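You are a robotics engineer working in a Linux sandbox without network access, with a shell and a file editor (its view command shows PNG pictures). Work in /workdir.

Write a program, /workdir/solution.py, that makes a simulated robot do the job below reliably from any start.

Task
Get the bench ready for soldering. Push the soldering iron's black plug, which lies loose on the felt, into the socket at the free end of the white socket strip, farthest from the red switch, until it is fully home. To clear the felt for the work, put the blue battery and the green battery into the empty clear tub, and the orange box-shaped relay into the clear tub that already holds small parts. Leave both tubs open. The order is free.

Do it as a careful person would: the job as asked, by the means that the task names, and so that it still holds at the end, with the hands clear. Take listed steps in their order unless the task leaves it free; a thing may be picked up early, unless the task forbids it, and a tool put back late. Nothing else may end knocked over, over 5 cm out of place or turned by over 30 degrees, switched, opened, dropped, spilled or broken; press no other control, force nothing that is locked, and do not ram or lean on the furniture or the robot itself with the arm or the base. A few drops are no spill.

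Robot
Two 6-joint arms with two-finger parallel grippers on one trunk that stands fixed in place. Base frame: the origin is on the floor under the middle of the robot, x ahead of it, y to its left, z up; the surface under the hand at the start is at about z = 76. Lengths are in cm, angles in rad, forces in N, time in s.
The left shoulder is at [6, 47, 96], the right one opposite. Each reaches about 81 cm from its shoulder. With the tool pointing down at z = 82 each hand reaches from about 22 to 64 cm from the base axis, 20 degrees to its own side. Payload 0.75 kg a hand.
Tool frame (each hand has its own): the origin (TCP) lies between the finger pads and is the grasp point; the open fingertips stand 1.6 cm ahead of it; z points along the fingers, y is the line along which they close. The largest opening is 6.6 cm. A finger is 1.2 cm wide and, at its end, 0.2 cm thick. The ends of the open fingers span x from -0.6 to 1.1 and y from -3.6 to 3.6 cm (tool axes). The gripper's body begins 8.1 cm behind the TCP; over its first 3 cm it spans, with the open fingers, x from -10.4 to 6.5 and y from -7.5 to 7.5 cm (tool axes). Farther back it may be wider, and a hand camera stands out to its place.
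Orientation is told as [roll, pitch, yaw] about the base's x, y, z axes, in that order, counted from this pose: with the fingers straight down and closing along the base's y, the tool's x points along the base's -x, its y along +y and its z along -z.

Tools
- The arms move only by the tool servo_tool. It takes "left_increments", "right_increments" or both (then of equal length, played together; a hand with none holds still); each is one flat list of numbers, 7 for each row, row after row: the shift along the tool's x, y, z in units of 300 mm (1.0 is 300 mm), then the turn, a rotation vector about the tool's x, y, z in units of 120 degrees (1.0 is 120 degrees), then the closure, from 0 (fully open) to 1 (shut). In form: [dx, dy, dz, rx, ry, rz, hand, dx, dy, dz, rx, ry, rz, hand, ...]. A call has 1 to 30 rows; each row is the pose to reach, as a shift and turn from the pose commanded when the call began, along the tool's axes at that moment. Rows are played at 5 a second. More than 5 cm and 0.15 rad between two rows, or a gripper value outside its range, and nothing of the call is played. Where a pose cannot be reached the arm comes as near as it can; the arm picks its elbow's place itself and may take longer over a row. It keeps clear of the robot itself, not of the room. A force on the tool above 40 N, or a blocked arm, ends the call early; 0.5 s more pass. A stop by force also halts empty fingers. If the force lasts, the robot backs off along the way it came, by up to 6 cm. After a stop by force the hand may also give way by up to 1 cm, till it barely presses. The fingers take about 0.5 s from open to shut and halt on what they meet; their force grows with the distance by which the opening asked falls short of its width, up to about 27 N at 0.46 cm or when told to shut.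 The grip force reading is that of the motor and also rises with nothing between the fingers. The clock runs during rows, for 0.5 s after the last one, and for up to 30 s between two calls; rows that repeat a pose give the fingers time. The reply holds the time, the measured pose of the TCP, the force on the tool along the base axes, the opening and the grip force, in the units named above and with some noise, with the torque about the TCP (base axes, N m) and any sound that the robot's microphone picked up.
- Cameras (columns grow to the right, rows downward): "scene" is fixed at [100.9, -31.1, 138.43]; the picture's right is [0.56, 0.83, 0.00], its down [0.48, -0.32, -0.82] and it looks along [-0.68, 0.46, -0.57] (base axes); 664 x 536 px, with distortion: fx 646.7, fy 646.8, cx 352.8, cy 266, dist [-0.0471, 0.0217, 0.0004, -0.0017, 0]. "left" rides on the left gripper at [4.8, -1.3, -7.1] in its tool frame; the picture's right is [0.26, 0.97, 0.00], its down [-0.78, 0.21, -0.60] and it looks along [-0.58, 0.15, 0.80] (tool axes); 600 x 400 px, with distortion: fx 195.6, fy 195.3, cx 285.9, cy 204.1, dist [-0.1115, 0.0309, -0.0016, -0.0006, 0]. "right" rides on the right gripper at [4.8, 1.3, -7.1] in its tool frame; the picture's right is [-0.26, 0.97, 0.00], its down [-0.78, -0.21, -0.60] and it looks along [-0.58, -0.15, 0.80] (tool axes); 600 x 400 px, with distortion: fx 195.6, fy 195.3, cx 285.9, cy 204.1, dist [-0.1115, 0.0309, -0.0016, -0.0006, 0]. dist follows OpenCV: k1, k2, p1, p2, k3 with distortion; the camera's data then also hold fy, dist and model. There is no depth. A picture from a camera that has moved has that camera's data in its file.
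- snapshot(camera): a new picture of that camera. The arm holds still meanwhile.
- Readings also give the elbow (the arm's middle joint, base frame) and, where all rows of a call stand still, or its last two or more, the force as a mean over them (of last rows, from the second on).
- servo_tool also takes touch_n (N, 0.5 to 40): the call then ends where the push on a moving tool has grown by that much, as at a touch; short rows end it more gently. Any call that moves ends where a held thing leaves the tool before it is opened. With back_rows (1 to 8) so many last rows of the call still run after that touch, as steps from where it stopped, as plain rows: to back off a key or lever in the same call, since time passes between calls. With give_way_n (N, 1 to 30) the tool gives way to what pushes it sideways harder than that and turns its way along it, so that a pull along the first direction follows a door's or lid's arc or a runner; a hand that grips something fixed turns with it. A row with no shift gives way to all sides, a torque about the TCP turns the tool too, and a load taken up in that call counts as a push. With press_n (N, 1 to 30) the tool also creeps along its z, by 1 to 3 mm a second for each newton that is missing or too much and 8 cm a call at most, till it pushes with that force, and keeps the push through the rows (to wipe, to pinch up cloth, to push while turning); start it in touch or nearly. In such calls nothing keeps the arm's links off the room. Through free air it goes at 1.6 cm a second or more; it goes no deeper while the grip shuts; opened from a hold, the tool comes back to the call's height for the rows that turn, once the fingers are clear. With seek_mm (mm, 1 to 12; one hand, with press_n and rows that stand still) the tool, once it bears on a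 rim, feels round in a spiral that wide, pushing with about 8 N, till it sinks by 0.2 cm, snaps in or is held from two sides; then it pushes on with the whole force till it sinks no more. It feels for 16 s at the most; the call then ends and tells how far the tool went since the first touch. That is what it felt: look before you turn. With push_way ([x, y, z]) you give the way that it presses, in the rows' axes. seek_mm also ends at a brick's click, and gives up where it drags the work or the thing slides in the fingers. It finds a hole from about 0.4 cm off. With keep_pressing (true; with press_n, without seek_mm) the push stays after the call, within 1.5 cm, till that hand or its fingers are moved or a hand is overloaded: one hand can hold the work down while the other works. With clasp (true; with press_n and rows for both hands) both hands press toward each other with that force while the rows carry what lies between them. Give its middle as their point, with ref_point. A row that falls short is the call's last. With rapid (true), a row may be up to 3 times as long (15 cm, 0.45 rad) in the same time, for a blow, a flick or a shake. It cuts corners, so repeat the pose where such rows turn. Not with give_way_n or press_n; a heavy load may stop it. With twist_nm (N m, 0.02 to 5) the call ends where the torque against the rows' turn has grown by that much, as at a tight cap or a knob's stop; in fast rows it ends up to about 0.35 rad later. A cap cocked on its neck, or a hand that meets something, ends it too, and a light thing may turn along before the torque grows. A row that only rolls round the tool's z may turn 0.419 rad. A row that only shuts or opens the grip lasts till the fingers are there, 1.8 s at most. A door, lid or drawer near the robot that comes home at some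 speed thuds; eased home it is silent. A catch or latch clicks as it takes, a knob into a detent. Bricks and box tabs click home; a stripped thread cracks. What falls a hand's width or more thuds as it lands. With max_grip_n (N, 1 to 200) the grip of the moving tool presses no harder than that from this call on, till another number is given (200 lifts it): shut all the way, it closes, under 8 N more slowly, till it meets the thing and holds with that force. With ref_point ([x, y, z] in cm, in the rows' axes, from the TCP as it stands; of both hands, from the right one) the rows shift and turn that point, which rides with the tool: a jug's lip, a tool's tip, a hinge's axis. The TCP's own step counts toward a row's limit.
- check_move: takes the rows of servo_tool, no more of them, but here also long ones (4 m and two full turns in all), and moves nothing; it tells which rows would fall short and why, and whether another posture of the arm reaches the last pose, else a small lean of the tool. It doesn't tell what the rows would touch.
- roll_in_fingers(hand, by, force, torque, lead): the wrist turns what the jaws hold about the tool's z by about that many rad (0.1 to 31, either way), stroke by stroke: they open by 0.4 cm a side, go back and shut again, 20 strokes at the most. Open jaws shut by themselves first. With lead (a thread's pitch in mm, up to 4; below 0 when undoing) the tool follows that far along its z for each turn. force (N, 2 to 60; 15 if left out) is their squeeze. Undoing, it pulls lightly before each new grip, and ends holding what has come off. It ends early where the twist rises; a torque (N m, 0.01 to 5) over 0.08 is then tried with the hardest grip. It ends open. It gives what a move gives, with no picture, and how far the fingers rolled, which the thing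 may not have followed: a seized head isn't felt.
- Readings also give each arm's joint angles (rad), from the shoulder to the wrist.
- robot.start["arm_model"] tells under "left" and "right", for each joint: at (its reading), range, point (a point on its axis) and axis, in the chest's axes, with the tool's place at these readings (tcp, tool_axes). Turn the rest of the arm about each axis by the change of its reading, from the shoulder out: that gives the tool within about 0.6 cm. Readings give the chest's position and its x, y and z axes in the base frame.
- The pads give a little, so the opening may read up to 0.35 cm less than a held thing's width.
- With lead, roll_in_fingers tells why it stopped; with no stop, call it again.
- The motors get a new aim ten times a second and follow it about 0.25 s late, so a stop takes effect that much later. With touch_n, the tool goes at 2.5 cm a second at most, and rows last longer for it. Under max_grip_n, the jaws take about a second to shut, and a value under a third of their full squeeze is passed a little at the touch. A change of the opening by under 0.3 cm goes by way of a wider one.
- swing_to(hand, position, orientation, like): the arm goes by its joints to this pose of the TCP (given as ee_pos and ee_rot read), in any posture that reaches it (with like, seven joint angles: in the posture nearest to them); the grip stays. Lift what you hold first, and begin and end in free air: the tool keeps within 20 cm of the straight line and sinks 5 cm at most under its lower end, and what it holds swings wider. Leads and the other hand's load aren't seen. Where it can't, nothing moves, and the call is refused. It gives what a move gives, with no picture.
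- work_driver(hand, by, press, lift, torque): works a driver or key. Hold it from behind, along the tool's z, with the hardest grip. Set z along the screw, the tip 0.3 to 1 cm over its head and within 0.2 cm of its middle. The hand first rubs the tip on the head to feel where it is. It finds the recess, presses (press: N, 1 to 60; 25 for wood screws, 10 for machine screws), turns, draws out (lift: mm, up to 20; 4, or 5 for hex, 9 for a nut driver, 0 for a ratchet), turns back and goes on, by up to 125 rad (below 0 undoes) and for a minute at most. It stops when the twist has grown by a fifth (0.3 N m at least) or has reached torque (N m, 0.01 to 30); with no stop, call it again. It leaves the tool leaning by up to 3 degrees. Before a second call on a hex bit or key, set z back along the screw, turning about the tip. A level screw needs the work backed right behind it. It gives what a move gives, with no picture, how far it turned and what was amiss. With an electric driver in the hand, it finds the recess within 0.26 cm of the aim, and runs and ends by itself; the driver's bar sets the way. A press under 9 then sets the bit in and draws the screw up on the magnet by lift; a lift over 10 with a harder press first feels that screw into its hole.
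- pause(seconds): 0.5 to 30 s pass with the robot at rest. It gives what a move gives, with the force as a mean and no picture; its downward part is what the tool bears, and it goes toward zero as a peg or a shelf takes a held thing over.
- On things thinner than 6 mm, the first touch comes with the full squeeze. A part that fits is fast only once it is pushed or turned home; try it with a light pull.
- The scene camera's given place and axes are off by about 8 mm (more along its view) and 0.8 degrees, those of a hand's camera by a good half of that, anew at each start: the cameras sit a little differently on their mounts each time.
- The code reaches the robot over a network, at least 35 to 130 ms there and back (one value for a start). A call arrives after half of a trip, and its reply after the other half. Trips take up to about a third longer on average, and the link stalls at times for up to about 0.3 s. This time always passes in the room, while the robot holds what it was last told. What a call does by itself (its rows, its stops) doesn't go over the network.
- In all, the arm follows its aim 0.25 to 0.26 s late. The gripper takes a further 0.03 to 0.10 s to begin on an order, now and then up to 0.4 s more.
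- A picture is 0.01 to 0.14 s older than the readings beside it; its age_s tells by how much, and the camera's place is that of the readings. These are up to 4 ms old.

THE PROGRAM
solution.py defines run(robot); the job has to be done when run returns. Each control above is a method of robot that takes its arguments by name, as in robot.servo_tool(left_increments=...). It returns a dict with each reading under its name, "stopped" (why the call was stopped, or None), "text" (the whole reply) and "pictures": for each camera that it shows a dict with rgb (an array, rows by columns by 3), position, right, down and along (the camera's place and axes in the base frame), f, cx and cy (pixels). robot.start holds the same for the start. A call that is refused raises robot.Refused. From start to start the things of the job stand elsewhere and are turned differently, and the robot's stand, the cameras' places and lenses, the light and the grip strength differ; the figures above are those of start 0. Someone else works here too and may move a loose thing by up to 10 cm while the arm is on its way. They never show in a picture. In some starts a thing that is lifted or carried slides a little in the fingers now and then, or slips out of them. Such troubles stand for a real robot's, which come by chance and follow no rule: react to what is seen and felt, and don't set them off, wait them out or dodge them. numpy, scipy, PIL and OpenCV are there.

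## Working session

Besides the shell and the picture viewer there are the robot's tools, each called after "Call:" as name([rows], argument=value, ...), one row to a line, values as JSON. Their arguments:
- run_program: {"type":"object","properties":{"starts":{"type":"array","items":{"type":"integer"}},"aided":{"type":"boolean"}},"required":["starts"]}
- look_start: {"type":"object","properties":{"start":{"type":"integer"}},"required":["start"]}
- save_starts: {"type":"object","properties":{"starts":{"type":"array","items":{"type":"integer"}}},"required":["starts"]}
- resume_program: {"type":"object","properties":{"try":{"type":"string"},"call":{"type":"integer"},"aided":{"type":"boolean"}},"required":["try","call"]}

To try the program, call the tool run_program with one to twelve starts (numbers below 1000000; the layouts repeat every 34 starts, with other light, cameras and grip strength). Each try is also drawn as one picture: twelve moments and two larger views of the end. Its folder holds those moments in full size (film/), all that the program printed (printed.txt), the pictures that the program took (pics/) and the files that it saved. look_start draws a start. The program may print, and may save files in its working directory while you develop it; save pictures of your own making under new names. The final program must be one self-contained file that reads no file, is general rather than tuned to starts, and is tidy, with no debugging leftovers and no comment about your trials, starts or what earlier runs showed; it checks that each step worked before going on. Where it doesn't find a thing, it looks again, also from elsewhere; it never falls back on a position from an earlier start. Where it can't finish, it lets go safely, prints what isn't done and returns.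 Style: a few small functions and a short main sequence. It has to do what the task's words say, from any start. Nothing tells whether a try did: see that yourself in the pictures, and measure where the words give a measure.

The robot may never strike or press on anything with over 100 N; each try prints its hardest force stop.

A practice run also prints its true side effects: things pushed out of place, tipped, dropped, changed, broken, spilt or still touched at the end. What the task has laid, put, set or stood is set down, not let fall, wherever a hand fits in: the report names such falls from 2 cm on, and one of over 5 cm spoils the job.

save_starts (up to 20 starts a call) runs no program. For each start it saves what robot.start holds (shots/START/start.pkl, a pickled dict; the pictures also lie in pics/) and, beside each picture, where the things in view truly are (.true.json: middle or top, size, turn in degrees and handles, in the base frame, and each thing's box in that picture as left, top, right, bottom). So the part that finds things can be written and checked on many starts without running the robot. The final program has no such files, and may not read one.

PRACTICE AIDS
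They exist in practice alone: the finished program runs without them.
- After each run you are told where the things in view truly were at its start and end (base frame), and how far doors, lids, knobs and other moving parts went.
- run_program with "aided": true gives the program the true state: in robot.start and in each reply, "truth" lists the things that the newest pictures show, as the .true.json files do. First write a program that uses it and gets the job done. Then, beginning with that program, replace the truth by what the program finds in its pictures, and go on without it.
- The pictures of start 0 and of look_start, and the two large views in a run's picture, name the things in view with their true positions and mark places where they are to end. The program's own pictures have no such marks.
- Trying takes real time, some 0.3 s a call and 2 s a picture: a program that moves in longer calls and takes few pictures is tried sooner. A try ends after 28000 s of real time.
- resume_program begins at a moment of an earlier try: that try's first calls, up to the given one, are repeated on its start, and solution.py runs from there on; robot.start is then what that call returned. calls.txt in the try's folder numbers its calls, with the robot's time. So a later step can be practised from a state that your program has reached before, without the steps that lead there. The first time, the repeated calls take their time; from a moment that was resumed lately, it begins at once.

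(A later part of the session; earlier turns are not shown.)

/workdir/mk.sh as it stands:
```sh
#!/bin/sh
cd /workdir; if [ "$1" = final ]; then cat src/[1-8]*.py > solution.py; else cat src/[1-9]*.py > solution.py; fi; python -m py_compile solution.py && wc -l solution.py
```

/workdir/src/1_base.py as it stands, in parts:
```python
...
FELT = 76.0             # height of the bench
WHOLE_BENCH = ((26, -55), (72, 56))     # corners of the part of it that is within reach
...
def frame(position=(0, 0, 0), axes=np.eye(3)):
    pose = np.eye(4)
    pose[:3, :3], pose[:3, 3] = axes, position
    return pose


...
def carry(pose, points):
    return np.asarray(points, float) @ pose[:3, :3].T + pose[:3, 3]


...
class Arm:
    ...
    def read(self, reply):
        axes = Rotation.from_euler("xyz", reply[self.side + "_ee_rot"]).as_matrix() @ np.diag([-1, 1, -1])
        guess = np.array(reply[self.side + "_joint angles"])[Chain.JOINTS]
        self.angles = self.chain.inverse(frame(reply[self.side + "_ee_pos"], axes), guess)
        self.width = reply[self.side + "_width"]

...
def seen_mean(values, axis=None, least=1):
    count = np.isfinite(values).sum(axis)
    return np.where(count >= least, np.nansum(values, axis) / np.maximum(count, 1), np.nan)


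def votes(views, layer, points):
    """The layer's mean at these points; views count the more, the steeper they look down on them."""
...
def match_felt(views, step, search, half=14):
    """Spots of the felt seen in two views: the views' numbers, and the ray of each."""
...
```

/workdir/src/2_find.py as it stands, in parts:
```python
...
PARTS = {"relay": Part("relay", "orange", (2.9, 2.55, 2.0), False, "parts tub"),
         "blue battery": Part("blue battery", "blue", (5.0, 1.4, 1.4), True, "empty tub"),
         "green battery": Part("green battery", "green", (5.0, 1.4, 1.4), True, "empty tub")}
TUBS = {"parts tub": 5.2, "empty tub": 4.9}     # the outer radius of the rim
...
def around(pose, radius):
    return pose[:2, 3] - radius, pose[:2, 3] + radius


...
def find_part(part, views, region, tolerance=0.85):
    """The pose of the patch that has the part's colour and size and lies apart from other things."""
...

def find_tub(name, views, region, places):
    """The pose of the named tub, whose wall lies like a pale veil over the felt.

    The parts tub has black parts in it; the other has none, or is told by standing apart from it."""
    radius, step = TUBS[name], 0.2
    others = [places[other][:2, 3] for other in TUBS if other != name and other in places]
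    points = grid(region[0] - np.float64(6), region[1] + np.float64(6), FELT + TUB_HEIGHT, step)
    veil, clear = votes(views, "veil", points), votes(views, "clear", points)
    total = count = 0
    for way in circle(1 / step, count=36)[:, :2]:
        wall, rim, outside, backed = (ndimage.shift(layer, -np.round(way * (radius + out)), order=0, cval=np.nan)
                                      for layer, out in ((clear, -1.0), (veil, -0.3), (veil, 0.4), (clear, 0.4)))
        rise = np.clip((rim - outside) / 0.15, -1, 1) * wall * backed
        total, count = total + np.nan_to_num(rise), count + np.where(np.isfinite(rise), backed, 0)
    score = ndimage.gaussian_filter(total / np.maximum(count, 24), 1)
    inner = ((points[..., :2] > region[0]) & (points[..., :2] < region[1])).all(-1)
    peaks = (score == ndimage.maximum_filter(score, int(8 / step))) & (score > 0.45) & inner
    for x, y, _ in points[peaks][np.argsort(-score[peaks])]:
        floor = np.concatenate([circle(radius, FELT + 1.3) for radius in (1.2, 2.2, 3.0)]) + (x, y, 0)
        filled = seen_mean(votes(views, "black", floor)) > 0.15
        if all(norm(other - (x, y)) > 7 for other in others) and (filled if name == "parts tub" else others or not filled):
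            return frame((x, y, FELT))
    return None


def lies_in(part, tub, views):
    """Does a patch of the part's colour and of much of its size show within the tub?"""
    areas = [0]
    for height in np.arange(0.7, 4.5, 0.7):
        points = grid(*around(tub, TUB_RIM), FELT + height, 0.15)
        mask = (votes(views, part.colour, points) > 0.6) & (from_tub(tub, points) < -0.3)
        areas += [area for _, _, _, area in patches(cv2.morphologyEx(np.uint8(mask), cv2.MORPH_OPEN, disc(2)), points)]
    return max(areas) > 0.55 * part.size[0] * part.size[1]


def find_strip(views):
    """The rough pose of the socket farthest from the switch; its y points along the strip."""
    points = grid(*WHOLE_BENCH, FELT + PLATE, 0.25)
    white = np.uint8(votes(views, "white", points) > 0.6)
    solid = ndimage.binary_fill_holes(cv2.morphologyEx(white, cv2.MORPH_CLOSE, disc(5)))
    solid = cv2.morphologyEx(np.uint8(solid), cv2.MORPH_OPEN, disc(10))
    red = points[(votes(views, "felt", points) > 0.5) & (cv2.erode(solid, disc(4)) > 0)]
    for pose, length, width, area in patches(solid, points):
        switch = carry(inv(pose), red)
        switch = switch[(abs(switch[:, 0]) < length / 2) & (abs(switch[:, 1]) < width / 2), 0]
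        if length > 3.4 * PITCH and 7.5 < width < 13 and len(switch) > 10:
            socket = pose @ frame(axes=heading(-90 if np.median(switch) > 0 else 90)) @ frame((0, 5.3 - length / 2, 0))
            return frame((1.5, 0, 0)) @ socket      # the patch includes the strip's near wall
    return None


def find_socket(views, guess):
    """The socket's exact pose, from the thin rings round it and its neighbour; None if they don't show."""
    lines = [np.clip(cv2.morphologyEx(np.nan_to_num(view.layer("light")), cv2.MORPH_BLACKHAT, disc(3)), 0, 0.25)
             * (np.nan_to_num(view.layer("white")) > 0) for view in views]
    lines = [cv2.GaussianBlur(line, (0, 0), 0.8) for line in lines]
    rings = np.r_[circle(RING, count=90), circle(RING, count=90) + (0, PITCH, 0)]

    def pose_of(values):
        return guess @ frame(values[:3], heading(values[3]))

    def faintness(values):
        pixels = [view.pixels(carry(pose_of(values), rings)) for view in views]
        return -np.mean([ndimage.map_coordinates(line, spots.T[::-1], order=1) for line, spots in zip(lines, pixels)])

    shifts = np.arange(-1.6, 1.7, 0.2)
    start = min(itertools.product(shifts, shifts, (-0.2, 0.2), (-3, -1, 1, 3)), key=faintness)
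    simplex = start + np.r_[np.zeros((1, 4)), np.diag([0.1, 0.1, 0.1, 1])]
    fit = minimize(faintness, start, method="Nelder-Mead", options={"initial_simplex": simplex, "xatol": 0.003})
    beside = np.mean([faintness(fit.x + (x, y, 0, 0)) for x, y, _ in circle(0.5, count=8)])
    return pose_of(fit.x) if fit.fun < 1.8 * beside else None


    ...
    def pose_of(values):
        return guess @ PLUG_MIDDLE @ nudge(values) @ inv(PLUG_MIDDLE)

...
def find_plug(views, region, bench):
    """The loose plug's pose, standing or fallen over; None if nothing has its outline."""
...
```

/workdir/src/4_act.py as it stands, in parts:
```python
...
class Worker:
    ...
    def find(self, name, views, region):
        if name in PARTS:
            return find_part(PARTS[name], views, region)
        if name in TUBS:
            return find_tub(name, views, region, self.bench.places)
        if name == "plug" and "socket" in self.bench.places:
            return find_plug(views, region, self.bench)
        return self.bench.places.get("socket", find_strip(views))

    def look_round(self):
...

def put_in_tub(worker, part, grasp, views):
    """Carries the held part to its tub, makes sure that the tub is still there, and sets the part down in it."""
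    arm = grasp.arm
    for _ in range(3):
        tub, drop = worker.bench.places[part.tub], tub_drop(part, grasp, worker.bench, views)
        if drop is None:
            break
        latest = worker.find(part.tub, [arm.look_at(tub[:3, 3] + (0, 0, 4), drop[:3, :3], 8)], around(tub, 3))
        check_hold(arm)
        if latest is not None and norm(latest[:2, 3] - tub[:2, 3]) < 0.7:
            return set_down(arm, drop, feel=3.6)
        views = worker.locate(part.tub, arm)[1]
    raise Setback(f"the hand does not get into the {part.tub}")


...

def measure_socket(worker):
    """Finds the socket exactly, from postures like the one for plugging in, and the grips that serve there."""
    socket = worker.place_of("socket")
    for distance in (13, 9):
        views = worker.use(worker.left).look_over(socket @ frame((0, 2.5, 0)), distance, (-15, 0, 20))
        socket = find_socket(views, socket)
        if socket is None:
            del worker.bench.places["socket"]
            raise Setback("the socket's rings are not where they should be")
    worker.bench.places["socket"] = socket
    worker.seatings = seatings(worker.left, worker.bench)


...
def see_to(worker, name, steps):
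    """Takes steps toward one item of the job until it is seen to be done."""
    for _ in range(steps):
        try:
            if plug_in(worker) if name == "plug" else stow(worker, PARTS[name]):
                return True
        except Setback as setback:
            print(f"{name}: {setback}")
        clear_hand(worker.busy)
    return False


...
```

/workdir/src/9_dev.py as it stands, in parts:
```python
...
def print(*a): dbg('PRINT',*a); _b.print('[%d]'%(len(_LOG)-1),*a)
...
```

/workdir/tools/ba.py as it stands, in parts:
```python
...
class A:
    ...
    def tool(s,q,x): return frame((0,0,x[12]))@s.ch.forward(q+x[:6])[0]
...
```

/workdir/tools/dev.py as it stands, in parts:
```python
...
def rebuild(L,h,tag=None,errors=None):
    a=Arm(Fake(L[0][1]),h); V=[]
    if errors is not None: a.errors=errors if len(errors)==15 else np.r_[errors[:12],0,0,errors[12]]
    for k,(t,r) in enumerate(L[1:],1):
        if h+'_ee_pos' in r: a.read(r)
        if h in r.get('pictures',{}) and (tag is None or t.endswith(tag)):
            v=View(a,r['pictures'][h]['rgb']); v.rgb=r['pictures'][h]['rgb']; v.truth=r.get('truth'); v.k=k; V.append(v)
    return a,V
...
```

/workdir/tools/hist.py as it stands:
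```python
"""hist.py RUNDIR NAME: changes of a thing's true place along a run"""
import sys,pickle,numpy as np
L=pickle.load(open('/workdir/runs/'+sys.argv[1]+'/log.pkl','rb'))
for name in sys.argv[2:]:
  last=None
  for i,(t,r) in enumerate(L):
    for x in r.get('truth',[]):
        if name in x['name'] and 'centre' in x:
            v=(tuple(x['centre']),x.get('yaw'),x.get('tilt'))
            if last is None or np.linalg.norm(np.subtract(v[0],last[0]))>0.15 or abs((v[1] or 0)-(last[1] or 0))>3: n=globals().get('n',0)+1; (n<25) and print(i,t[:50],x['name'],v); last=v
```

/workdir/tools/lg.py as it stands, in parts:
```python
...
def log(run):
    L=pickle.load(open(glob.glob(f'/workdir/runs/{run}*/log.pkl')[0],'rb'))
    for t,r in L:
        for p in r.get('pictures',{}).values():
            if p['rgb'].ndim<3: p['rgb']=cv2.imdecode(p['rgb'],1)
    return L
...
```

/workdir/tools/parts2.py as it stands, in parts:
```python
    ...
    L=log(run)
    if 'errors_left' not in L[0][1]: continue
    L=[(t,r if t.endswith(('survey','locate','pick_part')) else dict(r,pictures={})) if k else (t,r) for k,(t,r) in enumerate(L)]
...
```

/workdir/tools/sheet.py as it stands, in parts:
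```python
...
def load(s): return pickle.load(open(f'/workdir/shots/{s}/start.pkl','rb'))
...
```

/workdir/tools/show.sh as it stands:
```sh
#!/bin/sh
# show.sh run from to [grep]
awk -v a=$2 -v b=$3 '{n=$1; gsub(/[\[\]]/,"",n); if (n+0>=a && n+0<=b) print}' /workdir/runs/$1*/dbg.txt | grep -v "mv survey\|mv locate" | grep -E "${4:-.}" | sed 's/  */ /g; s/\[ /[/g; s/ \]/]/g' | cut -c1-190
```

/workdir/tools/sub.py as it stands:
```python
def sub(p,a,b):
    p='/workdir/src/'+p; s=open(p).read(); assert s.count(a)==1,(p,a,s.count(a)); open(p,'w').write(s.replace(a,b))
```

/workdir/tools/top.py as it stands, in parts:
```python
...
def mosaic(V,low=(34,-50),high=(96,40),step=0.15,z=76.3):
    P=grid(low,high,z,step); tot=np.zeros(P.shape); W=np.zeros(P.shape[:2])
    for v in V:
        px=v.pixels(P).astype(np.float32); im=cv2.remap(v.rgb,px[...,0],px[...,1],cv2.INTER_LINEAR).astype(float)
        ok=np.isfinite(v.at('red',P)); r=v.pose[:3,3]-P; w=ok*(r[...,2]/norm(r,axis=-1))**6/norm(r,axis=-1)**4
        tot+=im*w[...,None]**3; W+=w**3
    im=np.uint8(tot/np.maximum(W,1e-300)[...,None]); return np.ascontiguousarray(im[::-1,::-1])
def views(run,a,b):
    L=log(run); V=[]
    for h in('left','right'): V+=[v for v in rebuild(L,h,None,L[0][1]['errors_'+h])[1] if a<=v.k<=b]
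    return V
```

Call:
run_program(starts=[173,186,199], aided=true)

```text
start 173: the program ran to its end; ended at 206 s after 142 calls; force stops 0; side effects: none; picture: runs/029_start173/film.png
truly, at the start (base frame, cm): soldering iron plug middle [45.9, -2.4, 78.1], turned 77.0 degrees; socket middle [65.0, 19.0, 79.6], turned 90.0 degrees; penlight battery middle [34.1, 1.0, 76.7], turned -17.0 degrees; lidded spare tub middle [33.8, 13.7, 78.7], turned -159.0 degrees; penlight battery middle [52.4, 22.8, 76.7], turned 142.0 degrees; orange power relay middle [41.2, -34.3, 77.0], turned 103.0 degrees; clear parts tub middle [49.0, -11.0, 78.8], turned 90.0 degrees; black capacitor middle [47.3, -13.3, 77.0], turned -145.0 degrees; blue relay middle [49.1, -11.1, 78.3], turned -128.0 degrees; small yellow transformer middle [46.4, -10.2, 77.0], turned 55.0 degrees; black transistor middle [49.0, -13.8, 76.6], turned 140.0 degrees; dark purple capacitor middle [48.1, -10.8, 77.0], turned 140.0 degrees; pale yellow disc capacitor middle [48.5, -8.9, 77.6], turned 109.0 degrees; grey box fuse middle [50.1, -14.0, 76.6], turned 70.0 degrees; long black capacitor middle [49.9, -11.5, 77.0], turned 142.0 degrees; dark grey inductor middle [48.7, -8.8, 76.9], turned 90.0 degrees
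truly, at the end (base frame, cm): soldering iron plug middle [65.8, 19.0, 80.4], turned 90.0 degrees; socket middle [65.0, 19.0, 79.6], turned 90.0 degrees; penlight battery middle [34.1, 1.0, 76.7], turned -17.0 degrees; lidded spare tub middle [33.8, 13.7, 78.7], turned -159.0 degrees; penlight battery middle [52.4, 22.8, 76.7], turned 142.0 degrees; orange power relay middle [41.2, -34.3, 77.0], turned 103.0 degrees; clear parts tub middle [49.0, -11.0, 78.8], turned 90.0 degrees; cross screwdriver middle [35.0, -45.0, 77.5], turned 90.0 degrees; fume fan middle [44.0, 64.5, 95.9], turned 0.0 degrees; fume fan cord middle [52.9, 47.1, 77.0]; black capacitor middle [47.3, -13.3, 77.0], turned -145.0 degrees; black transistor middle [49.0, -13.8, 76.6], turned 140.0 degrees; steel tweezers middle [59.2, -35.5, 76.4], turned 90.0 degrees; grey box fuse middle [50.1, -14.0, 76.6], turned 70.0 degrees; blue relay middle [49.1, -11.1, 78.3], turned -128.0 degrees; small yellow transformer middle [46.4, -10.2, 77.0], turned 55.0 degrees
truly, parts that move: fume fan vanes turns from 0 (shut) to 180 (open) degrees: -0 at the start, -0 to -0 on the way, -0 at the end; tweezers leg turns from 0 (shut) to 5 (open) degrees: -0 at the start, -0 to -0 on the way, -0 at the end; fume fan speed dial turns from 0 (shut) to 120 (open) degrees: 0 at the start, 0 to 0 on the way, 0 at the end; bench mains switch turns from -12 (shut) to 12 (open) degrees: -12 at the start, -12 to -12 on the way, -12 at the end; multimeter dial turns from 0 (shut) to 180 (open) degrees: 0 at the start, 0 to 0 on the way, 0 at the end
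[142] The bench is ready.

start 186: the program ran to its end; ended at 177 s after 124 calls; force stops 0; side effects: none; picture: runs/029_start186/film.png
truly, at the start (base frame, cm): soldering iron plug middle [51.0, 2.5, 78.1], turned -117.0 degrees; socket middle [65.0, 19.0, 79.6], turned 90.0 degrees; penlight battery middle [33.9, -4.7, 76.7], turned 10.0 degrees; lidded spare tub middle [40.8, 9.2, 78.7], turned -92.0 degrees; penlight battery middle [56.9, 12.5, 76.7], turned -92.0 degrees; orange power relay middle [52.2, -25.9, 77.0], turned 74.0 degrees; clear parts tub middle [49.0, -11.0, 78.8], turned 90.0 degrees; small yellow transformer middle [46.4, -10.1, 77.0], turned 55.0 degrees; blue relay middle [49.1, -11.1, 78.3], turned -128.0 degrees; black capacitor middle [47.3, -13.3, 77.0], turned -145.0 degrees; dark green capacitor middle [47.1, -8.5, 77.0], turned 90.0 degrees; pale yellow disc capacitor middle [48.5, -8.9, 77.6], turned 109.0 degrees; dark purple capacitor middle [48.1, -10.8, 77.0], turned 140.0 degrees; dark grey inductor middle [48.7, -8.8, 76.9], turned 90.0 degrees; black transistor middle [49.0, -13.8, 76.6], turned 140.0 degrees; long black capacitor middle [49.9, -11.5, 77.0], turned 142.0 degrees
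truly, at the end (base frame, cm): soldering iron plug middle [64.2, 19.0, 80.4], turned -90.0 degrees; socket middle [65.0, 19.0, 79.6], turned 90.0 degrees; penlight battery middle [33.9, -4.7, 76.7], turned 10.0 degrees; lidded spare tub middle [40.8, 9.2, 78.7], turned -92.0 degrees; penlight battery middle [56.9, 12.5, 76.7], turned -92.0 degrees; orange power relay middle [52.2, -25.9, 77.0], turned 74.0 degrees; clear parts tub middle [49.0, -11.0, 78.8], turned 90.0 degrees; cross screwdriver middle [35.0, -45.0, 77.5], turned 90.0 degrees; fume fan middle [44.0, 64.5, 95.9], turned 0.0 degrees; fume fan cord middle [52.8, 47.1, 77.0]; black capacitor middle [47.3, -13.3, 77.0], turned -145.0 degrees; black transistor middle [49.0, -13.8, 76.6], turned 140.0 degrees; steel tweezers middle [59.2, -35.5, 76.4], turned 90.0 degrees; grey box fuse middle [50.2, -14.0, 76.6], turned 70.0 degrees; blue relay middle [49.1, -11.1, 78.3], turned -128.0 degrees; small yellow transformer middle [46.4, -10.1, 77.0], turned 55.0 degrees
truly, parts that move: fume fan vanes turns from 0 (shut) to 180 (open) degrees: -0 at the start, -0 to -0 on the way, -0 at the end; tweezers leg turns from 0 (shut) to 5 (open) degrees: -0 at the start, -0 to -0 on the way, -0 at the end; fume fan speed dial turns from 0 (shut) to 120 (open) degrees: 0 at the start, 0 to 0 on the way, 0 at the end; bottom right parts cabinet drawer slides from 0 (shut) to 125 (open) mm: 0 at the start, 0 to 0 on the way, 0 at the end; bench mains switch turns from -12 (shut) to 12 (open) degrees: -12 at the start, -12 to -12 on the way, -12 at the end; multimeter dial turns from 0 (shut) to 180 (open) degrees: 0 at the start, 0 to 0 on the way, 0 at the end
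[124] The bench is ready.

start 199: the program ran to its end; ended at 182 s after 122 calls; force stops 0; side effects: none; picture: runs/029_start199/film.png
truly, at the start (base frame, cm): soldering iron plug middle [55.4, 8.1, 78.1], turned 16.0 degrees; socket middle [65.0, 14.0, 79.6], turned 90.0 degrees; penlight battery middle [35.5, -5.2, 76.7], turned 166.0 degrees; lidded spare tub middle [40.6, 15.2, 78.7], turned -25.0 degrees; penlight battery middle [47.5, 3.9, 76.7], turned 43.0 degrees; orange power relay middle [45.6, -24.6, 77.0], turned 173.0 degrees; clear parts tub middle [49.0, -16.0, 78.8], turned 90.0 degrees; small yellow transformer middle [46.4, -15.1, 77.0], turned 55.0 degrees; fume fan plug middle [64.2, 31.6, 80.4], turned -90.0 degrees; dark green capacitor middle [47.1, -13.5, 77.0], turned 90.0 degrees; pale yellow disc capacitor middle [48.5, -13.9, 77.6], turned 109.0 degrees; blue relay middle [49.1, -16.1, 78.3], turned -128.0 degrees; fume fan cord middle [52.8, 42.1, 77.0]; dark purple capacitor middle [48.1, -15.8, 77.0], turned 140.0 degrees; black capacitor middle [47.3, -18.3, 77.0], turned -145.0 degrees; dark grey inductor middle [48.7, -13.8, 76.9], turned 90.0 degrees
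truly, at the end (base frame, cm): soldering iron plug middle [65.8, 14.0, 80.4], turned 90.0 degrees; socket middle [65.0, 14.0, 79.6], turned 90.0 degrees; penlight battery middle [35.5, -5.2, 76.7], turned 166.0 degrees; lidded spare tub middle [40.6, 15.2, 78.7], turned -25.0 degrees; penlight battery middle [47.5, 3.9, 76.7], turned 43.0 degrees; orange power relay middle [45.6, -24.6, 77.0], turned 173.0 degrees; clear parts tub middle [49.0, -16.0, 78.8], turned 90.0 degrees; fume fan vanes middle [44.0, 55.3, 102.5], turned to -0.0 degrees (shut 0.0, open 180.0); cross screwdriver middle [35.0, -50.0, 77.5], turned 90.0 degrees; fume fan middle [44.0, 59.5, 95.9], turned 0.0 degrees; fume fan speed dial middle [44.0, 52.5, 80.7], turned to 0.0 degrees (shut 0.0, open 120.0); third right parts cabinet drawer middle [11.5, 65.9, 102.2], slid to 0.0 (shut 0.0, open 12.5); second right parts cabinet drawer middle [11.5, 65.9, 109.5], slid to 0.0 (shut 0.0, open 12.5); bottom right parts cabinet drawer middle [11.5, 65.9, 94.9], slid to 0.0 (shut 0.0, open 12.5); fume fan cord middle [52.8, 42.1, 77.0]; black capacitor middle [47.3, -18.3, 77.0], turned -145.0 degrees
truly, parts that move: fume fan vanes turns from 0 (shut) to 180 (open) degrees: -0 at the start, -0 to -0 on the way, -0 at the end; fume fan speed dial turns from 0 (shut) to 120 (open) degrees: 0 at the start, 0 to 0 on the way, 0 at the end; third right parts cabinet drawer slides from 0 (shut) to 125 (open) mm: 0 at the start, 0 to 0 on the way, 0 at the end; second right parts cabinet drawer slides from 0 (shut) to 125 (open) mm: 0 at the start, 0 to 0 on the way, 0 at the end; bottom right parts cabinet drawer slides from 0 (shut) to 125 (open) mm: 0 at the start, 0 to 0 on the way, 0 at the end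; tweezers leg turns from 0 (shut) to 5 (open) degrees: -0 at the start, -0 to -0 on the way, -0 at the end; bench mains switch turns from -12 (shut) to 12 (open) degrees: -12 at the start, -12 to -12 on the way, -12 at the end; multimeter dial turns from 0 (shut) to 180 (open) degrees: 0 at the start, 0 to 0 on the way, 0 at the end
[122] The bench is ready.
```

```bash
cd /workdir && for s in 173 186 199; do echo == $s; tools/show.sh 029_start$s 80 200 "push_home gap|best_plug.*80\.[0-9]\]|best_plug.*81\.[0-9]\]|mv push_home \[.* 8[34]\."; done
```

```text
== 173
[107] best_plug [64.71 18.8 78.71] y-0.8 t2.4 0.91 zaxis [2.34 -0.23] TRUE [([65.8, 18.9, 80.9], 90.0, 1)]
[107] push_home gap 0.52 cant -0.2
[124] best_plug [64.73 18.89 78.31] y-0.7 t3.4 0.85 zaxis [0.38 -3.35] TRUE [([65.8, 18.9, 80.5], 90.0, 4)]
[124] push_home gap 0.12 cant -3.4
[140] best_plug [64.74 18.84 78.17] y-0.5 t1.2 0.93 zaxis [0.88 0.76] TRUE [([65.8, 19.0, 80.4], 90.0, 0)]
== 186
[105] best_plug [65.55 19.65 78.87] y-179.5 t0.6 0.9 zaxis [0.56 0.01] TRUE [([64.2, 19.0, 81.0], -90.0, 0)]
[105] push_home gap 0.57 cant 0.0
[122] best_plug [65.47 19.7 78.36] y-179.3 t0.4 0.89 zaxis [0.36 -0.26] TRUE [([64.2, 19.0, 80.4], -90.0, 0)]
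== 199
[103] best_plug [65.15 13.89 78.85] y-0.3 t0.4 0.77 zaxis [0.43 -0.01] TRUE [([65.8, 14.0, 80.9], 90.0, 0)]
[103] push_home gap 0.50 cant -0.0
[120] best_plug [65.2 13.84 78.33] y-0.1 t0.7 0.79 zaxis [-0.47 0.5] TRUE [([65.8, 14.0, 80.4], 90.0, 1)]
```

```bash
cd /workdir; cat tools/top.py tools/moved.py; python tools/moved.py 019_start122; tools/show.sh 019_start122 0 400 "plan_plugging|plan_shifting|find_plug|PRINT"; python tools/hist.py runs/019_start122 "reel" | head -20
```

```text
exec(open('/workdir/tools/dev.py').read())
def mosaic(V,low=(34,-50),high=(96,40),step=0.15,z=76.3):
    P=grid(low,high,z,step); tot=np.zeros(P.shape); W=np.zeros(P.shape[:2])
    for v in V:
        px=v.pixels(P).astype(np.float32); im=cv2.remap(v.rgb,px[...,0],px[...,1],cv2.INTER_LINEAR).astype(float)
        ok=np.isfinite(v.at('red',P)); r=v.pose[:3,3]-P; w=ok*(r[...,2]/norm(r,axis=-1))**6/norm(r,axis=-1)**4
        tot+=im*w[...,None]**3; W+=w**3
    im=np.uint8(tot/np.maximum(W,1e-300)[...,None]); return np.ascontiguousarray(im[::-1,::-1])
def views(run,a,b):
    L=log(run); V=[]
    for h in('left','right'): V+=[v for v in rebuild(L,h,None,L[0][1]['errors_'+h])[1] if a<=v.k<=b]
    return V
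"""bystanders' displacement from the truth in logs: moved.py RUNPREFIX..."""
import sys,glob,pickle,numpy as np
for pre in sys.argv[1:]:
  for d in sorted(glob.glob(f'/workdir/runs/{pre}*')):
    try: L=pickle.load(open(d+'/log.pkl','rb'))
    except Exception as e: continue
    first={};last={}
    for i,(t,r) in enumerate(L):
        for x in r.get('truth',[]):
            if 'centre' not in x: continue
            first.setdefault(x['name'],x); last[x['name']]=(i,x)
    out=[]
    for n,x in first.items():
        if any(k in n for k in('penlight','power relay','iron plug','cord','eight-pin')): continue
        i,y=last[n]; dd=np.linalg.norm(np.subtract(x['centre'],y['centre'])); dy=((y.get('yaw') or 0)-(x.get('yaw') or 0)+180)%360-180
        if dd>0.8 or abs(dy)>10: out.append('%s %.1f %.0fdeg'%(n,dd,dy))
    print(d[-12:],'; '.join(out)); del L
019_start122 small yellow transformer 0.2 -11deg; blue relay 1.8 -12deg; pale yellow disc capacitor 1.0 -3deg; long black capacitor 0.9 -13deg; small black capacitor 0.9 -20deg; solder wire reel 7.6 -56deg
[48] find_plug [59.14 5.78 75.94] y-152.2 t0.4 TRUE [([58.6, 5.5, 78.1], -62.0, 0)]
[117] PRINT relay: the relay is not where it was
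[252] find_plug [59.07 5.71 75.88] y-152.3 t0.8 TRUE [([58.6, 5.5, 78.1], -62.0, 0)]
[252] plan_plugging inf None None
[252] plan_shifting 5.62 left grip w0.9 az90 lean36 [52.17 9.74 76.] y-152.3 t0.0 
[293] find_plug [52.2 10.09 75.92] y-133.9 t1.7 TRUE [([51.9, 9.7, 78.1], -43.0, 0)]
[293] plan_plugging 1.87 grip w3.4 az162 lean33 [64.84 18.91 79.94] y179.8 t0.0
[352] PRINT The bench is ready.Traceback (most recent call last):
  File "/workdir/tools/hist.py", line 3, in <module>
    L=pickle.load(open('/workdir/runs/'+sys.argv[1]+'/log.pkl','rb'))
                  ~~~~^^^^^^^^^^^^^^^^^^^^^^^^^^^^^^^^^^^^^^^^^^^^^^
FileNotFoundError: [Errno 2] No such file or directory: '/workdir/runs/runs/019_start122/log.pkl'
```

View /workdir/runs/019_start122/film.png

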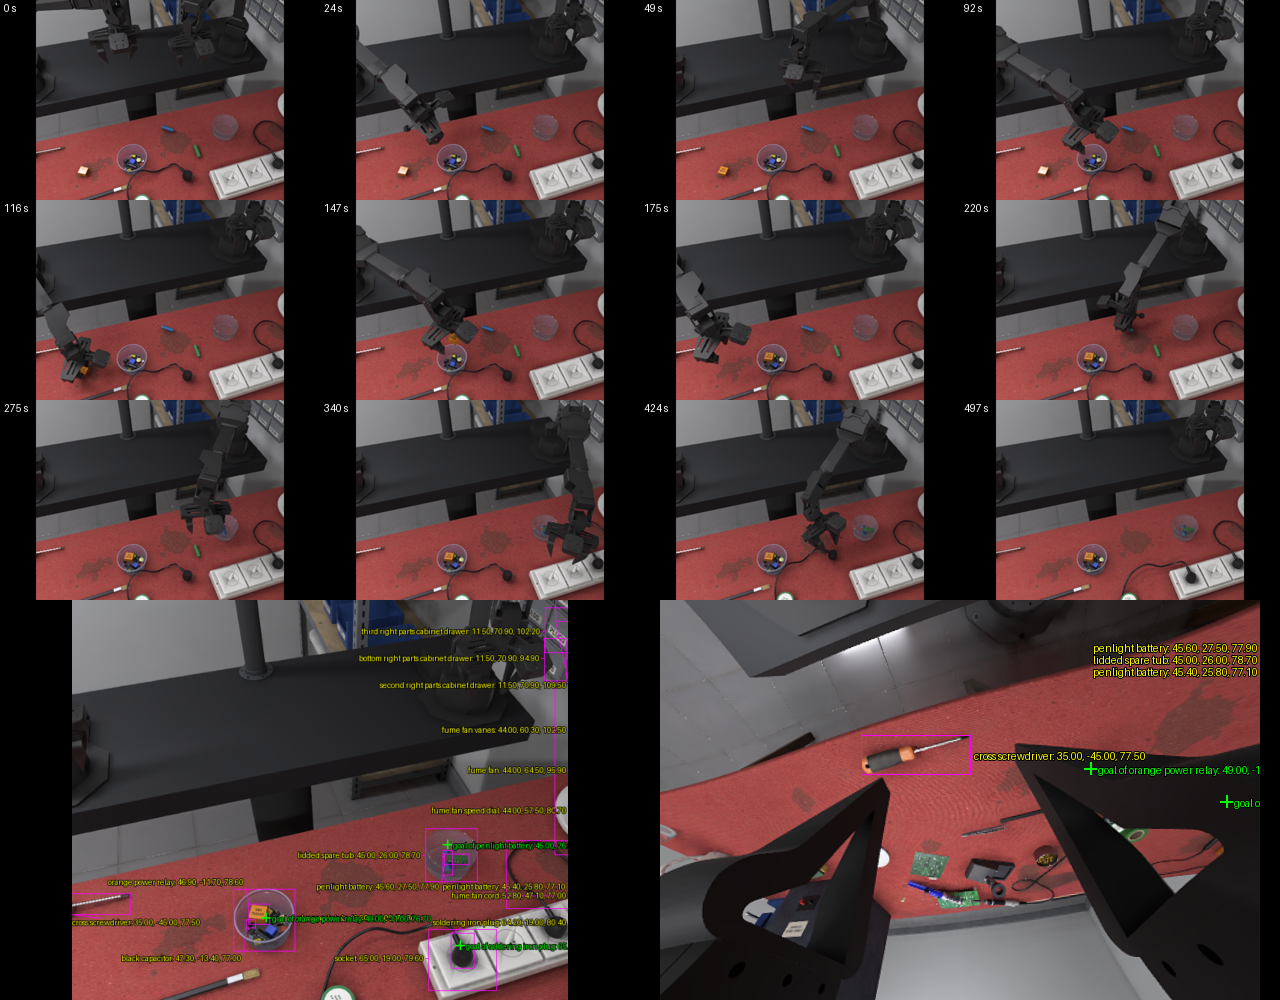

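```bash
cd /workdir && python tools/hist.py 019_start122 "solder wire reel" | head -20; cat > /tmp/a.py <<'EOF'
exec(open('/workdir/tools/top.py').read())
ims=[]
for a,b in((0,50),(253,294),(315,352)):
    V=views('019_start122',a,b); im=gam(mosaic(V,(40,-45),(96,30),0.15),1.6).copy()
    for x in range(40,96,10): cv2.putText(im,str(x),(2,int((96-x)/.15)-2),0,.4,(255,255,0),1)
    for y in range(-40,30,10): cv2.putText(im,str(y),(int((30-y)/.15)-8,12),0,.4,(255,255,0),1)
    ims.append(im); del V
cv2.imwrite('view/l20.png',np.hstack(ims)[...,::-1])
EOF
python /tmp/a.py
```

```text
249 servo_tool locate solder wire reel ((64.8, -8.7, 77.4), 70.0, 0)
282 servo_tool plug_in_socket solder wire reel ((65.0, -7.8, 77.4), 53.0, 0)
309 servo_tool insert solder wire reel ((68.2, -2.0, 77.4), 14.0, 0)
```

View /workdir/view/l20.png

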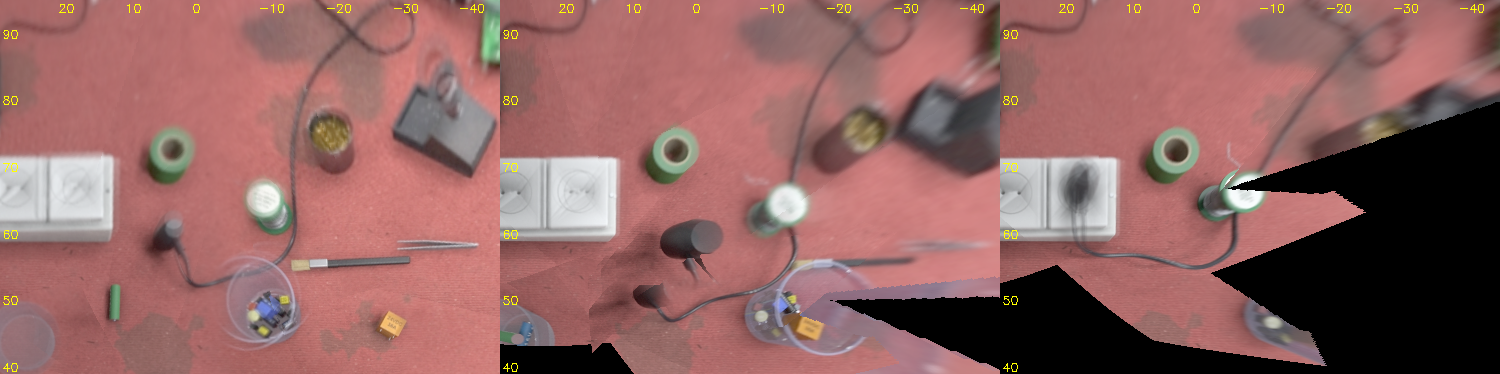

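```bash
cd /workdir && cat > tools/margins.py <<'EOF'
"""offline: margins of lies_in, find_tub, find_socket, find_strip, match_felt on logged runs"""
exec(open('/workdir/tools/dev.py').read())
import inspect,re
src=open('/workdir/src/2_find.py').read()
M={}
def note(k,v): M.setdefault(k,[]).append(v); return v
def fn(name): return re.search(r'^def %s\(.*?(?=^\S)'%name,src+'\nX',re.S|re.M)[0]
exec(fn('lies_in').replace('return max(areas) > 0.55 * part.size[0] * part.size[1]','return max(areas)/(part.size[0] * part.size[1])'))
exec(fn('find_tub').replace('            return frame((x, y, FELT))','            return frame((x, y, FELT)),score[peaks][np.argmin(norm(points[peaks][:,:2]-(x,y),axis=1))],float(seen_mean(votes(views, "black", floor))),np.sort(score[(score == ndimage.maximum_filter(score, int(8 / step)))&inner])[::-1][:4]'))
exec(fn('find_socket').replace('return pose_of(fit.x) if fit.fun < 1.8 * beside else None','return pose_of(fit.x),fit.fun/beside,abs(fit.x[:2]).max()'))
exec(fn('find_strip').replace('            return frame((1.5, 0, 0)) @ socket','            return frame((1.5, 0, 0)) @ socket,length,width,len(switch)'))
R=[]
for d in sorted(x for pre in sys.argv[1:] for x in glob.glob(f'/workdir/runs/{pre}*')):
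    run=os.path.basename(d)
    if not os.path.exists(d+'/log.pkl'): continue
    L=log(run)
    if 'errors_left' not in L[0][1]: continue
    L=[(t,r if t.endswith(('survey','locate','measure_socket','put_in_tub')) else dict(r,pictures={})) if k else (t,r) for k,(t,r) in enumerate(L)]
    A=sorted([v for h in('left','right') for v in rebuild(L,h,None,L[0][1]['errors_'+h])[1]],key=lambda v:v.k)
    for v in A: del v.rgb
    V=[v for v in A if L[v.k][0].endswith('survey')][:22]
    R.append((run,'pairs',len(match_felt(V,0.12,4)[0])))
    s=find_strip(V); R.append((run,'strip',*s[1:])); P={}
    for n in TUBS:
        t=find_tub(n,V,WHOLE_BENCH,P); P[n]=t[0]; R.append((run,'survey '+n,*t[1:3],t[3][2]))
    C=[v for v in A if L[v.k][0].endswith('measure_socket')]; g=s[0]
    for i in range(0,min(len(C),6),3):
        g,*q=find_socket(C[i:i+3],g); R.append((run,'socket%d'%i,*q))
    C=[v for v in A if L[v.k][0].endswith('locate')]
    for W in [C[i:i+3] for i in range(0,len(C),3)]+[[v] for v in A if L[v.k][0].endswith('put_in_tub')]:
        aim=np.mean([carry(v.tool,(3,0,(v.tool[2,3]-FELT)/-v.tool[2,2])) for v in W],0)
        for n in TUBS:
            if norm(aim[:2]-P[n][:2,3])<(2.5 if len(W)==3 else 6):
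                t=find_tub(n,W,around(P[n],9 if len(W)==3 else 3),P)
                if t is None: print(run,n,len(W),'NONE',W[0].k); continue
                R.append((run,'close%d '%len(W)+n,*t[1:3],norm(t[0][:2,3]-P[n][:2,3])))
                if len(W)==3:
                    for p in PARTS.values():
                        if p.tub==n: a=lies_in(p,t[0],W); R.append((run,'lies %s %s'%(p.name,a>.55),a))
    del L,V,A,C,W
pickle.dump(R,open('/workdir/view/marg_%s.pkl'%sys.argv[1],'wb'))
EOF
(python tools/margins.py 022 024 027 020 & python tools/margins.py 023 028 029 019 021; wait) 2>&1 | tail -20; cat > /tmp/a.py <<'EOF'
import pickle,numpy as np
np.set_printoptions(precision=2,suppress=True,linewidth=190)
R=sum((pickle.load(open('/workdir/view/marg_%s.pkl'%s,'rb')) for s in('022','023')),[])
for k in sorted({r[1] for r in R}):
    X=np.array([r[2:] for r in R if r[1]==k],float); print(k,len(X),*np.nanpercentile(X,[0,5,50,95,100],axis=0).T)
EOF
python /tmp/a.py
```

```text
close1 empty tub 60 [0.57 0.65 0.84 0.87 0.89] [0.   0.   0.01 0.15 0.19] [0.   0.   0.2  0.45 0.57]
close1 parts tub 30 [0.56 0.57 0.75 0.83 0.86] [0.37 0.38 0.44 0.53 0.57] [0.   0.   0.2  0.43 0.45]
close3 empty tub 123 [0.7  0.76 0.86 0.87 0.88] [0.   0.   0.08 0.15 0.23] [0.   0.   0.2  0.45 0.57]
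close3 parts tub 61 [0.63 0.76 0.89 0.92 0.93] [0.24 0.27 0.44 0.52 0.54] [0.   0.   0.   0.2  0.28]
lies blue battery False 59 [0.   0.   0.   0.43 0.51]
lies blue battery True 64 [0.59 0.91 1.01 1.08 1.1 ]
lies green battery False 93 [0. 0. 0. 0. 0.]
lies green battery True 30 [0.81 0.83 1.04 1.14 1.16]
lies relay False 31 [0.   0.   0.23 0.38 0.4 ]
lies relay True 30 [0.98 1.28 1.91 2.3  2.32]
pairs 49 [4388.  4720.8 5374.  6037.  6549. ]
socket0 49 [3.1  3.25 3.6  3.88 4.04] [0.02 0.04 0.15 0.28 0.43]
socket3 49 [3.63 3.82 4.15 4.55 4.65] [0.   0.   0.02 0.03 0.04]
strip 49 [35.75 35.75 36.03 36.5  36.54] [10.29 11.   11.25 11.5  11.66] [ 90.   90.8 100.  113.6 119. ]
survey empty tub 49 [0.67 0.71 0.81 0.88 0.89] [0.   0.   0.   0.01 0.01] [0.21 0.22 0.27 0.29 0.33]
survey parts tub 49 [0.6  0.64 0.7  0.76 0.79] [0.25 0.33 0.4  0.45 0.47] [0.2  0.21 0.27 0.3  0.32]
```

```bash
cd /workdir && cat > /tmp/e.py <<'EOF'
exec(open('/workdir/tools/sub.py').read())
sub('2_find.py','return max(areas) > 0.55 * part.size[0]','return max(areas) > 0.6 * part.size[0]')
sub('4_act.py','''        if name in PARTS:
            return find_part(PARTS[name], views, region)
        if name in TUBS:
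            return find_tub(name, views, region, self.bench.places)
        if name == "plug" and "socket" in self.bench.places:
            return find_plug(views, region, self.bench)
        return self.bench.places.get("socket", find_strip(views))
''','''        """The named thing's pose in these views, or None. The socket is fixed, so it is found only once."""
        places = self.bench.places
        if name in PARTS:
            return find_part(PARTS[name], views, region)
        if name in TUBS:
            return find_tub(name, views, region, places)
        if name == "socket":
            return places[name] if name in places else find_strip(views)
        return find_plug(views, region, self.bench) if "socket" in places else None
''')
sub('4_act.py','''        except Setback as setback:
            print(f"{name}: {setback}")
''','''        except (Setback, ValueError, cv2.error) as setback:
            print(f"{name}: {setback}")
''')
EOF
python /tmp/e.py && ./mk.sh final && python -m pyflakes solution.py 2>&1 | head; awk 'length>130' solution.py | wc -l; grep -n -i -E "truth|dbg|open\(|pickle|start [0-9]|trial|TODO" solution.py; python - <<'EOF'
import ast,collections
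t=ast.parse(open('/workdir/solution.py').read())
names=collections.Counter(n.id for n in ast.walk(t) if isinstance(n,ast.Name) and isinstance(n.ctx,ast.Load))+collections.Counter(n.attr for n in ast.walk(t) if isinstance(n,ast.Attribute))
defs=[n.name for n in ast.walk(t) if isinstance(n,(ast.FunctionDef,ast.ClassDef))]+[x.id for n in t.body if isinstance(n,ast.Assign) for tt in n.targets for x in ast.walk(tt) if isinstance(x,ast.Name)]
print('unused',[d for d in defs if not names[d] and d not in('__init__','run')])
print('longest',sorted(((n.end_lineno-n.lineno+1,n.name) for n in ast.walk(t) if isinstance(n,ast.FunctionDef)),reverse=True)[:6])
EOF
```

```text
1383 solution.py
python3.13: No module named pyflakes
0
unused []
longest [(29, 'plug_in'), (24, 'calibrate'), (23, 'find_tub'), (22, 'plug_outline'), (20, 'find_socket'), (19, 'tub_drop')]
```

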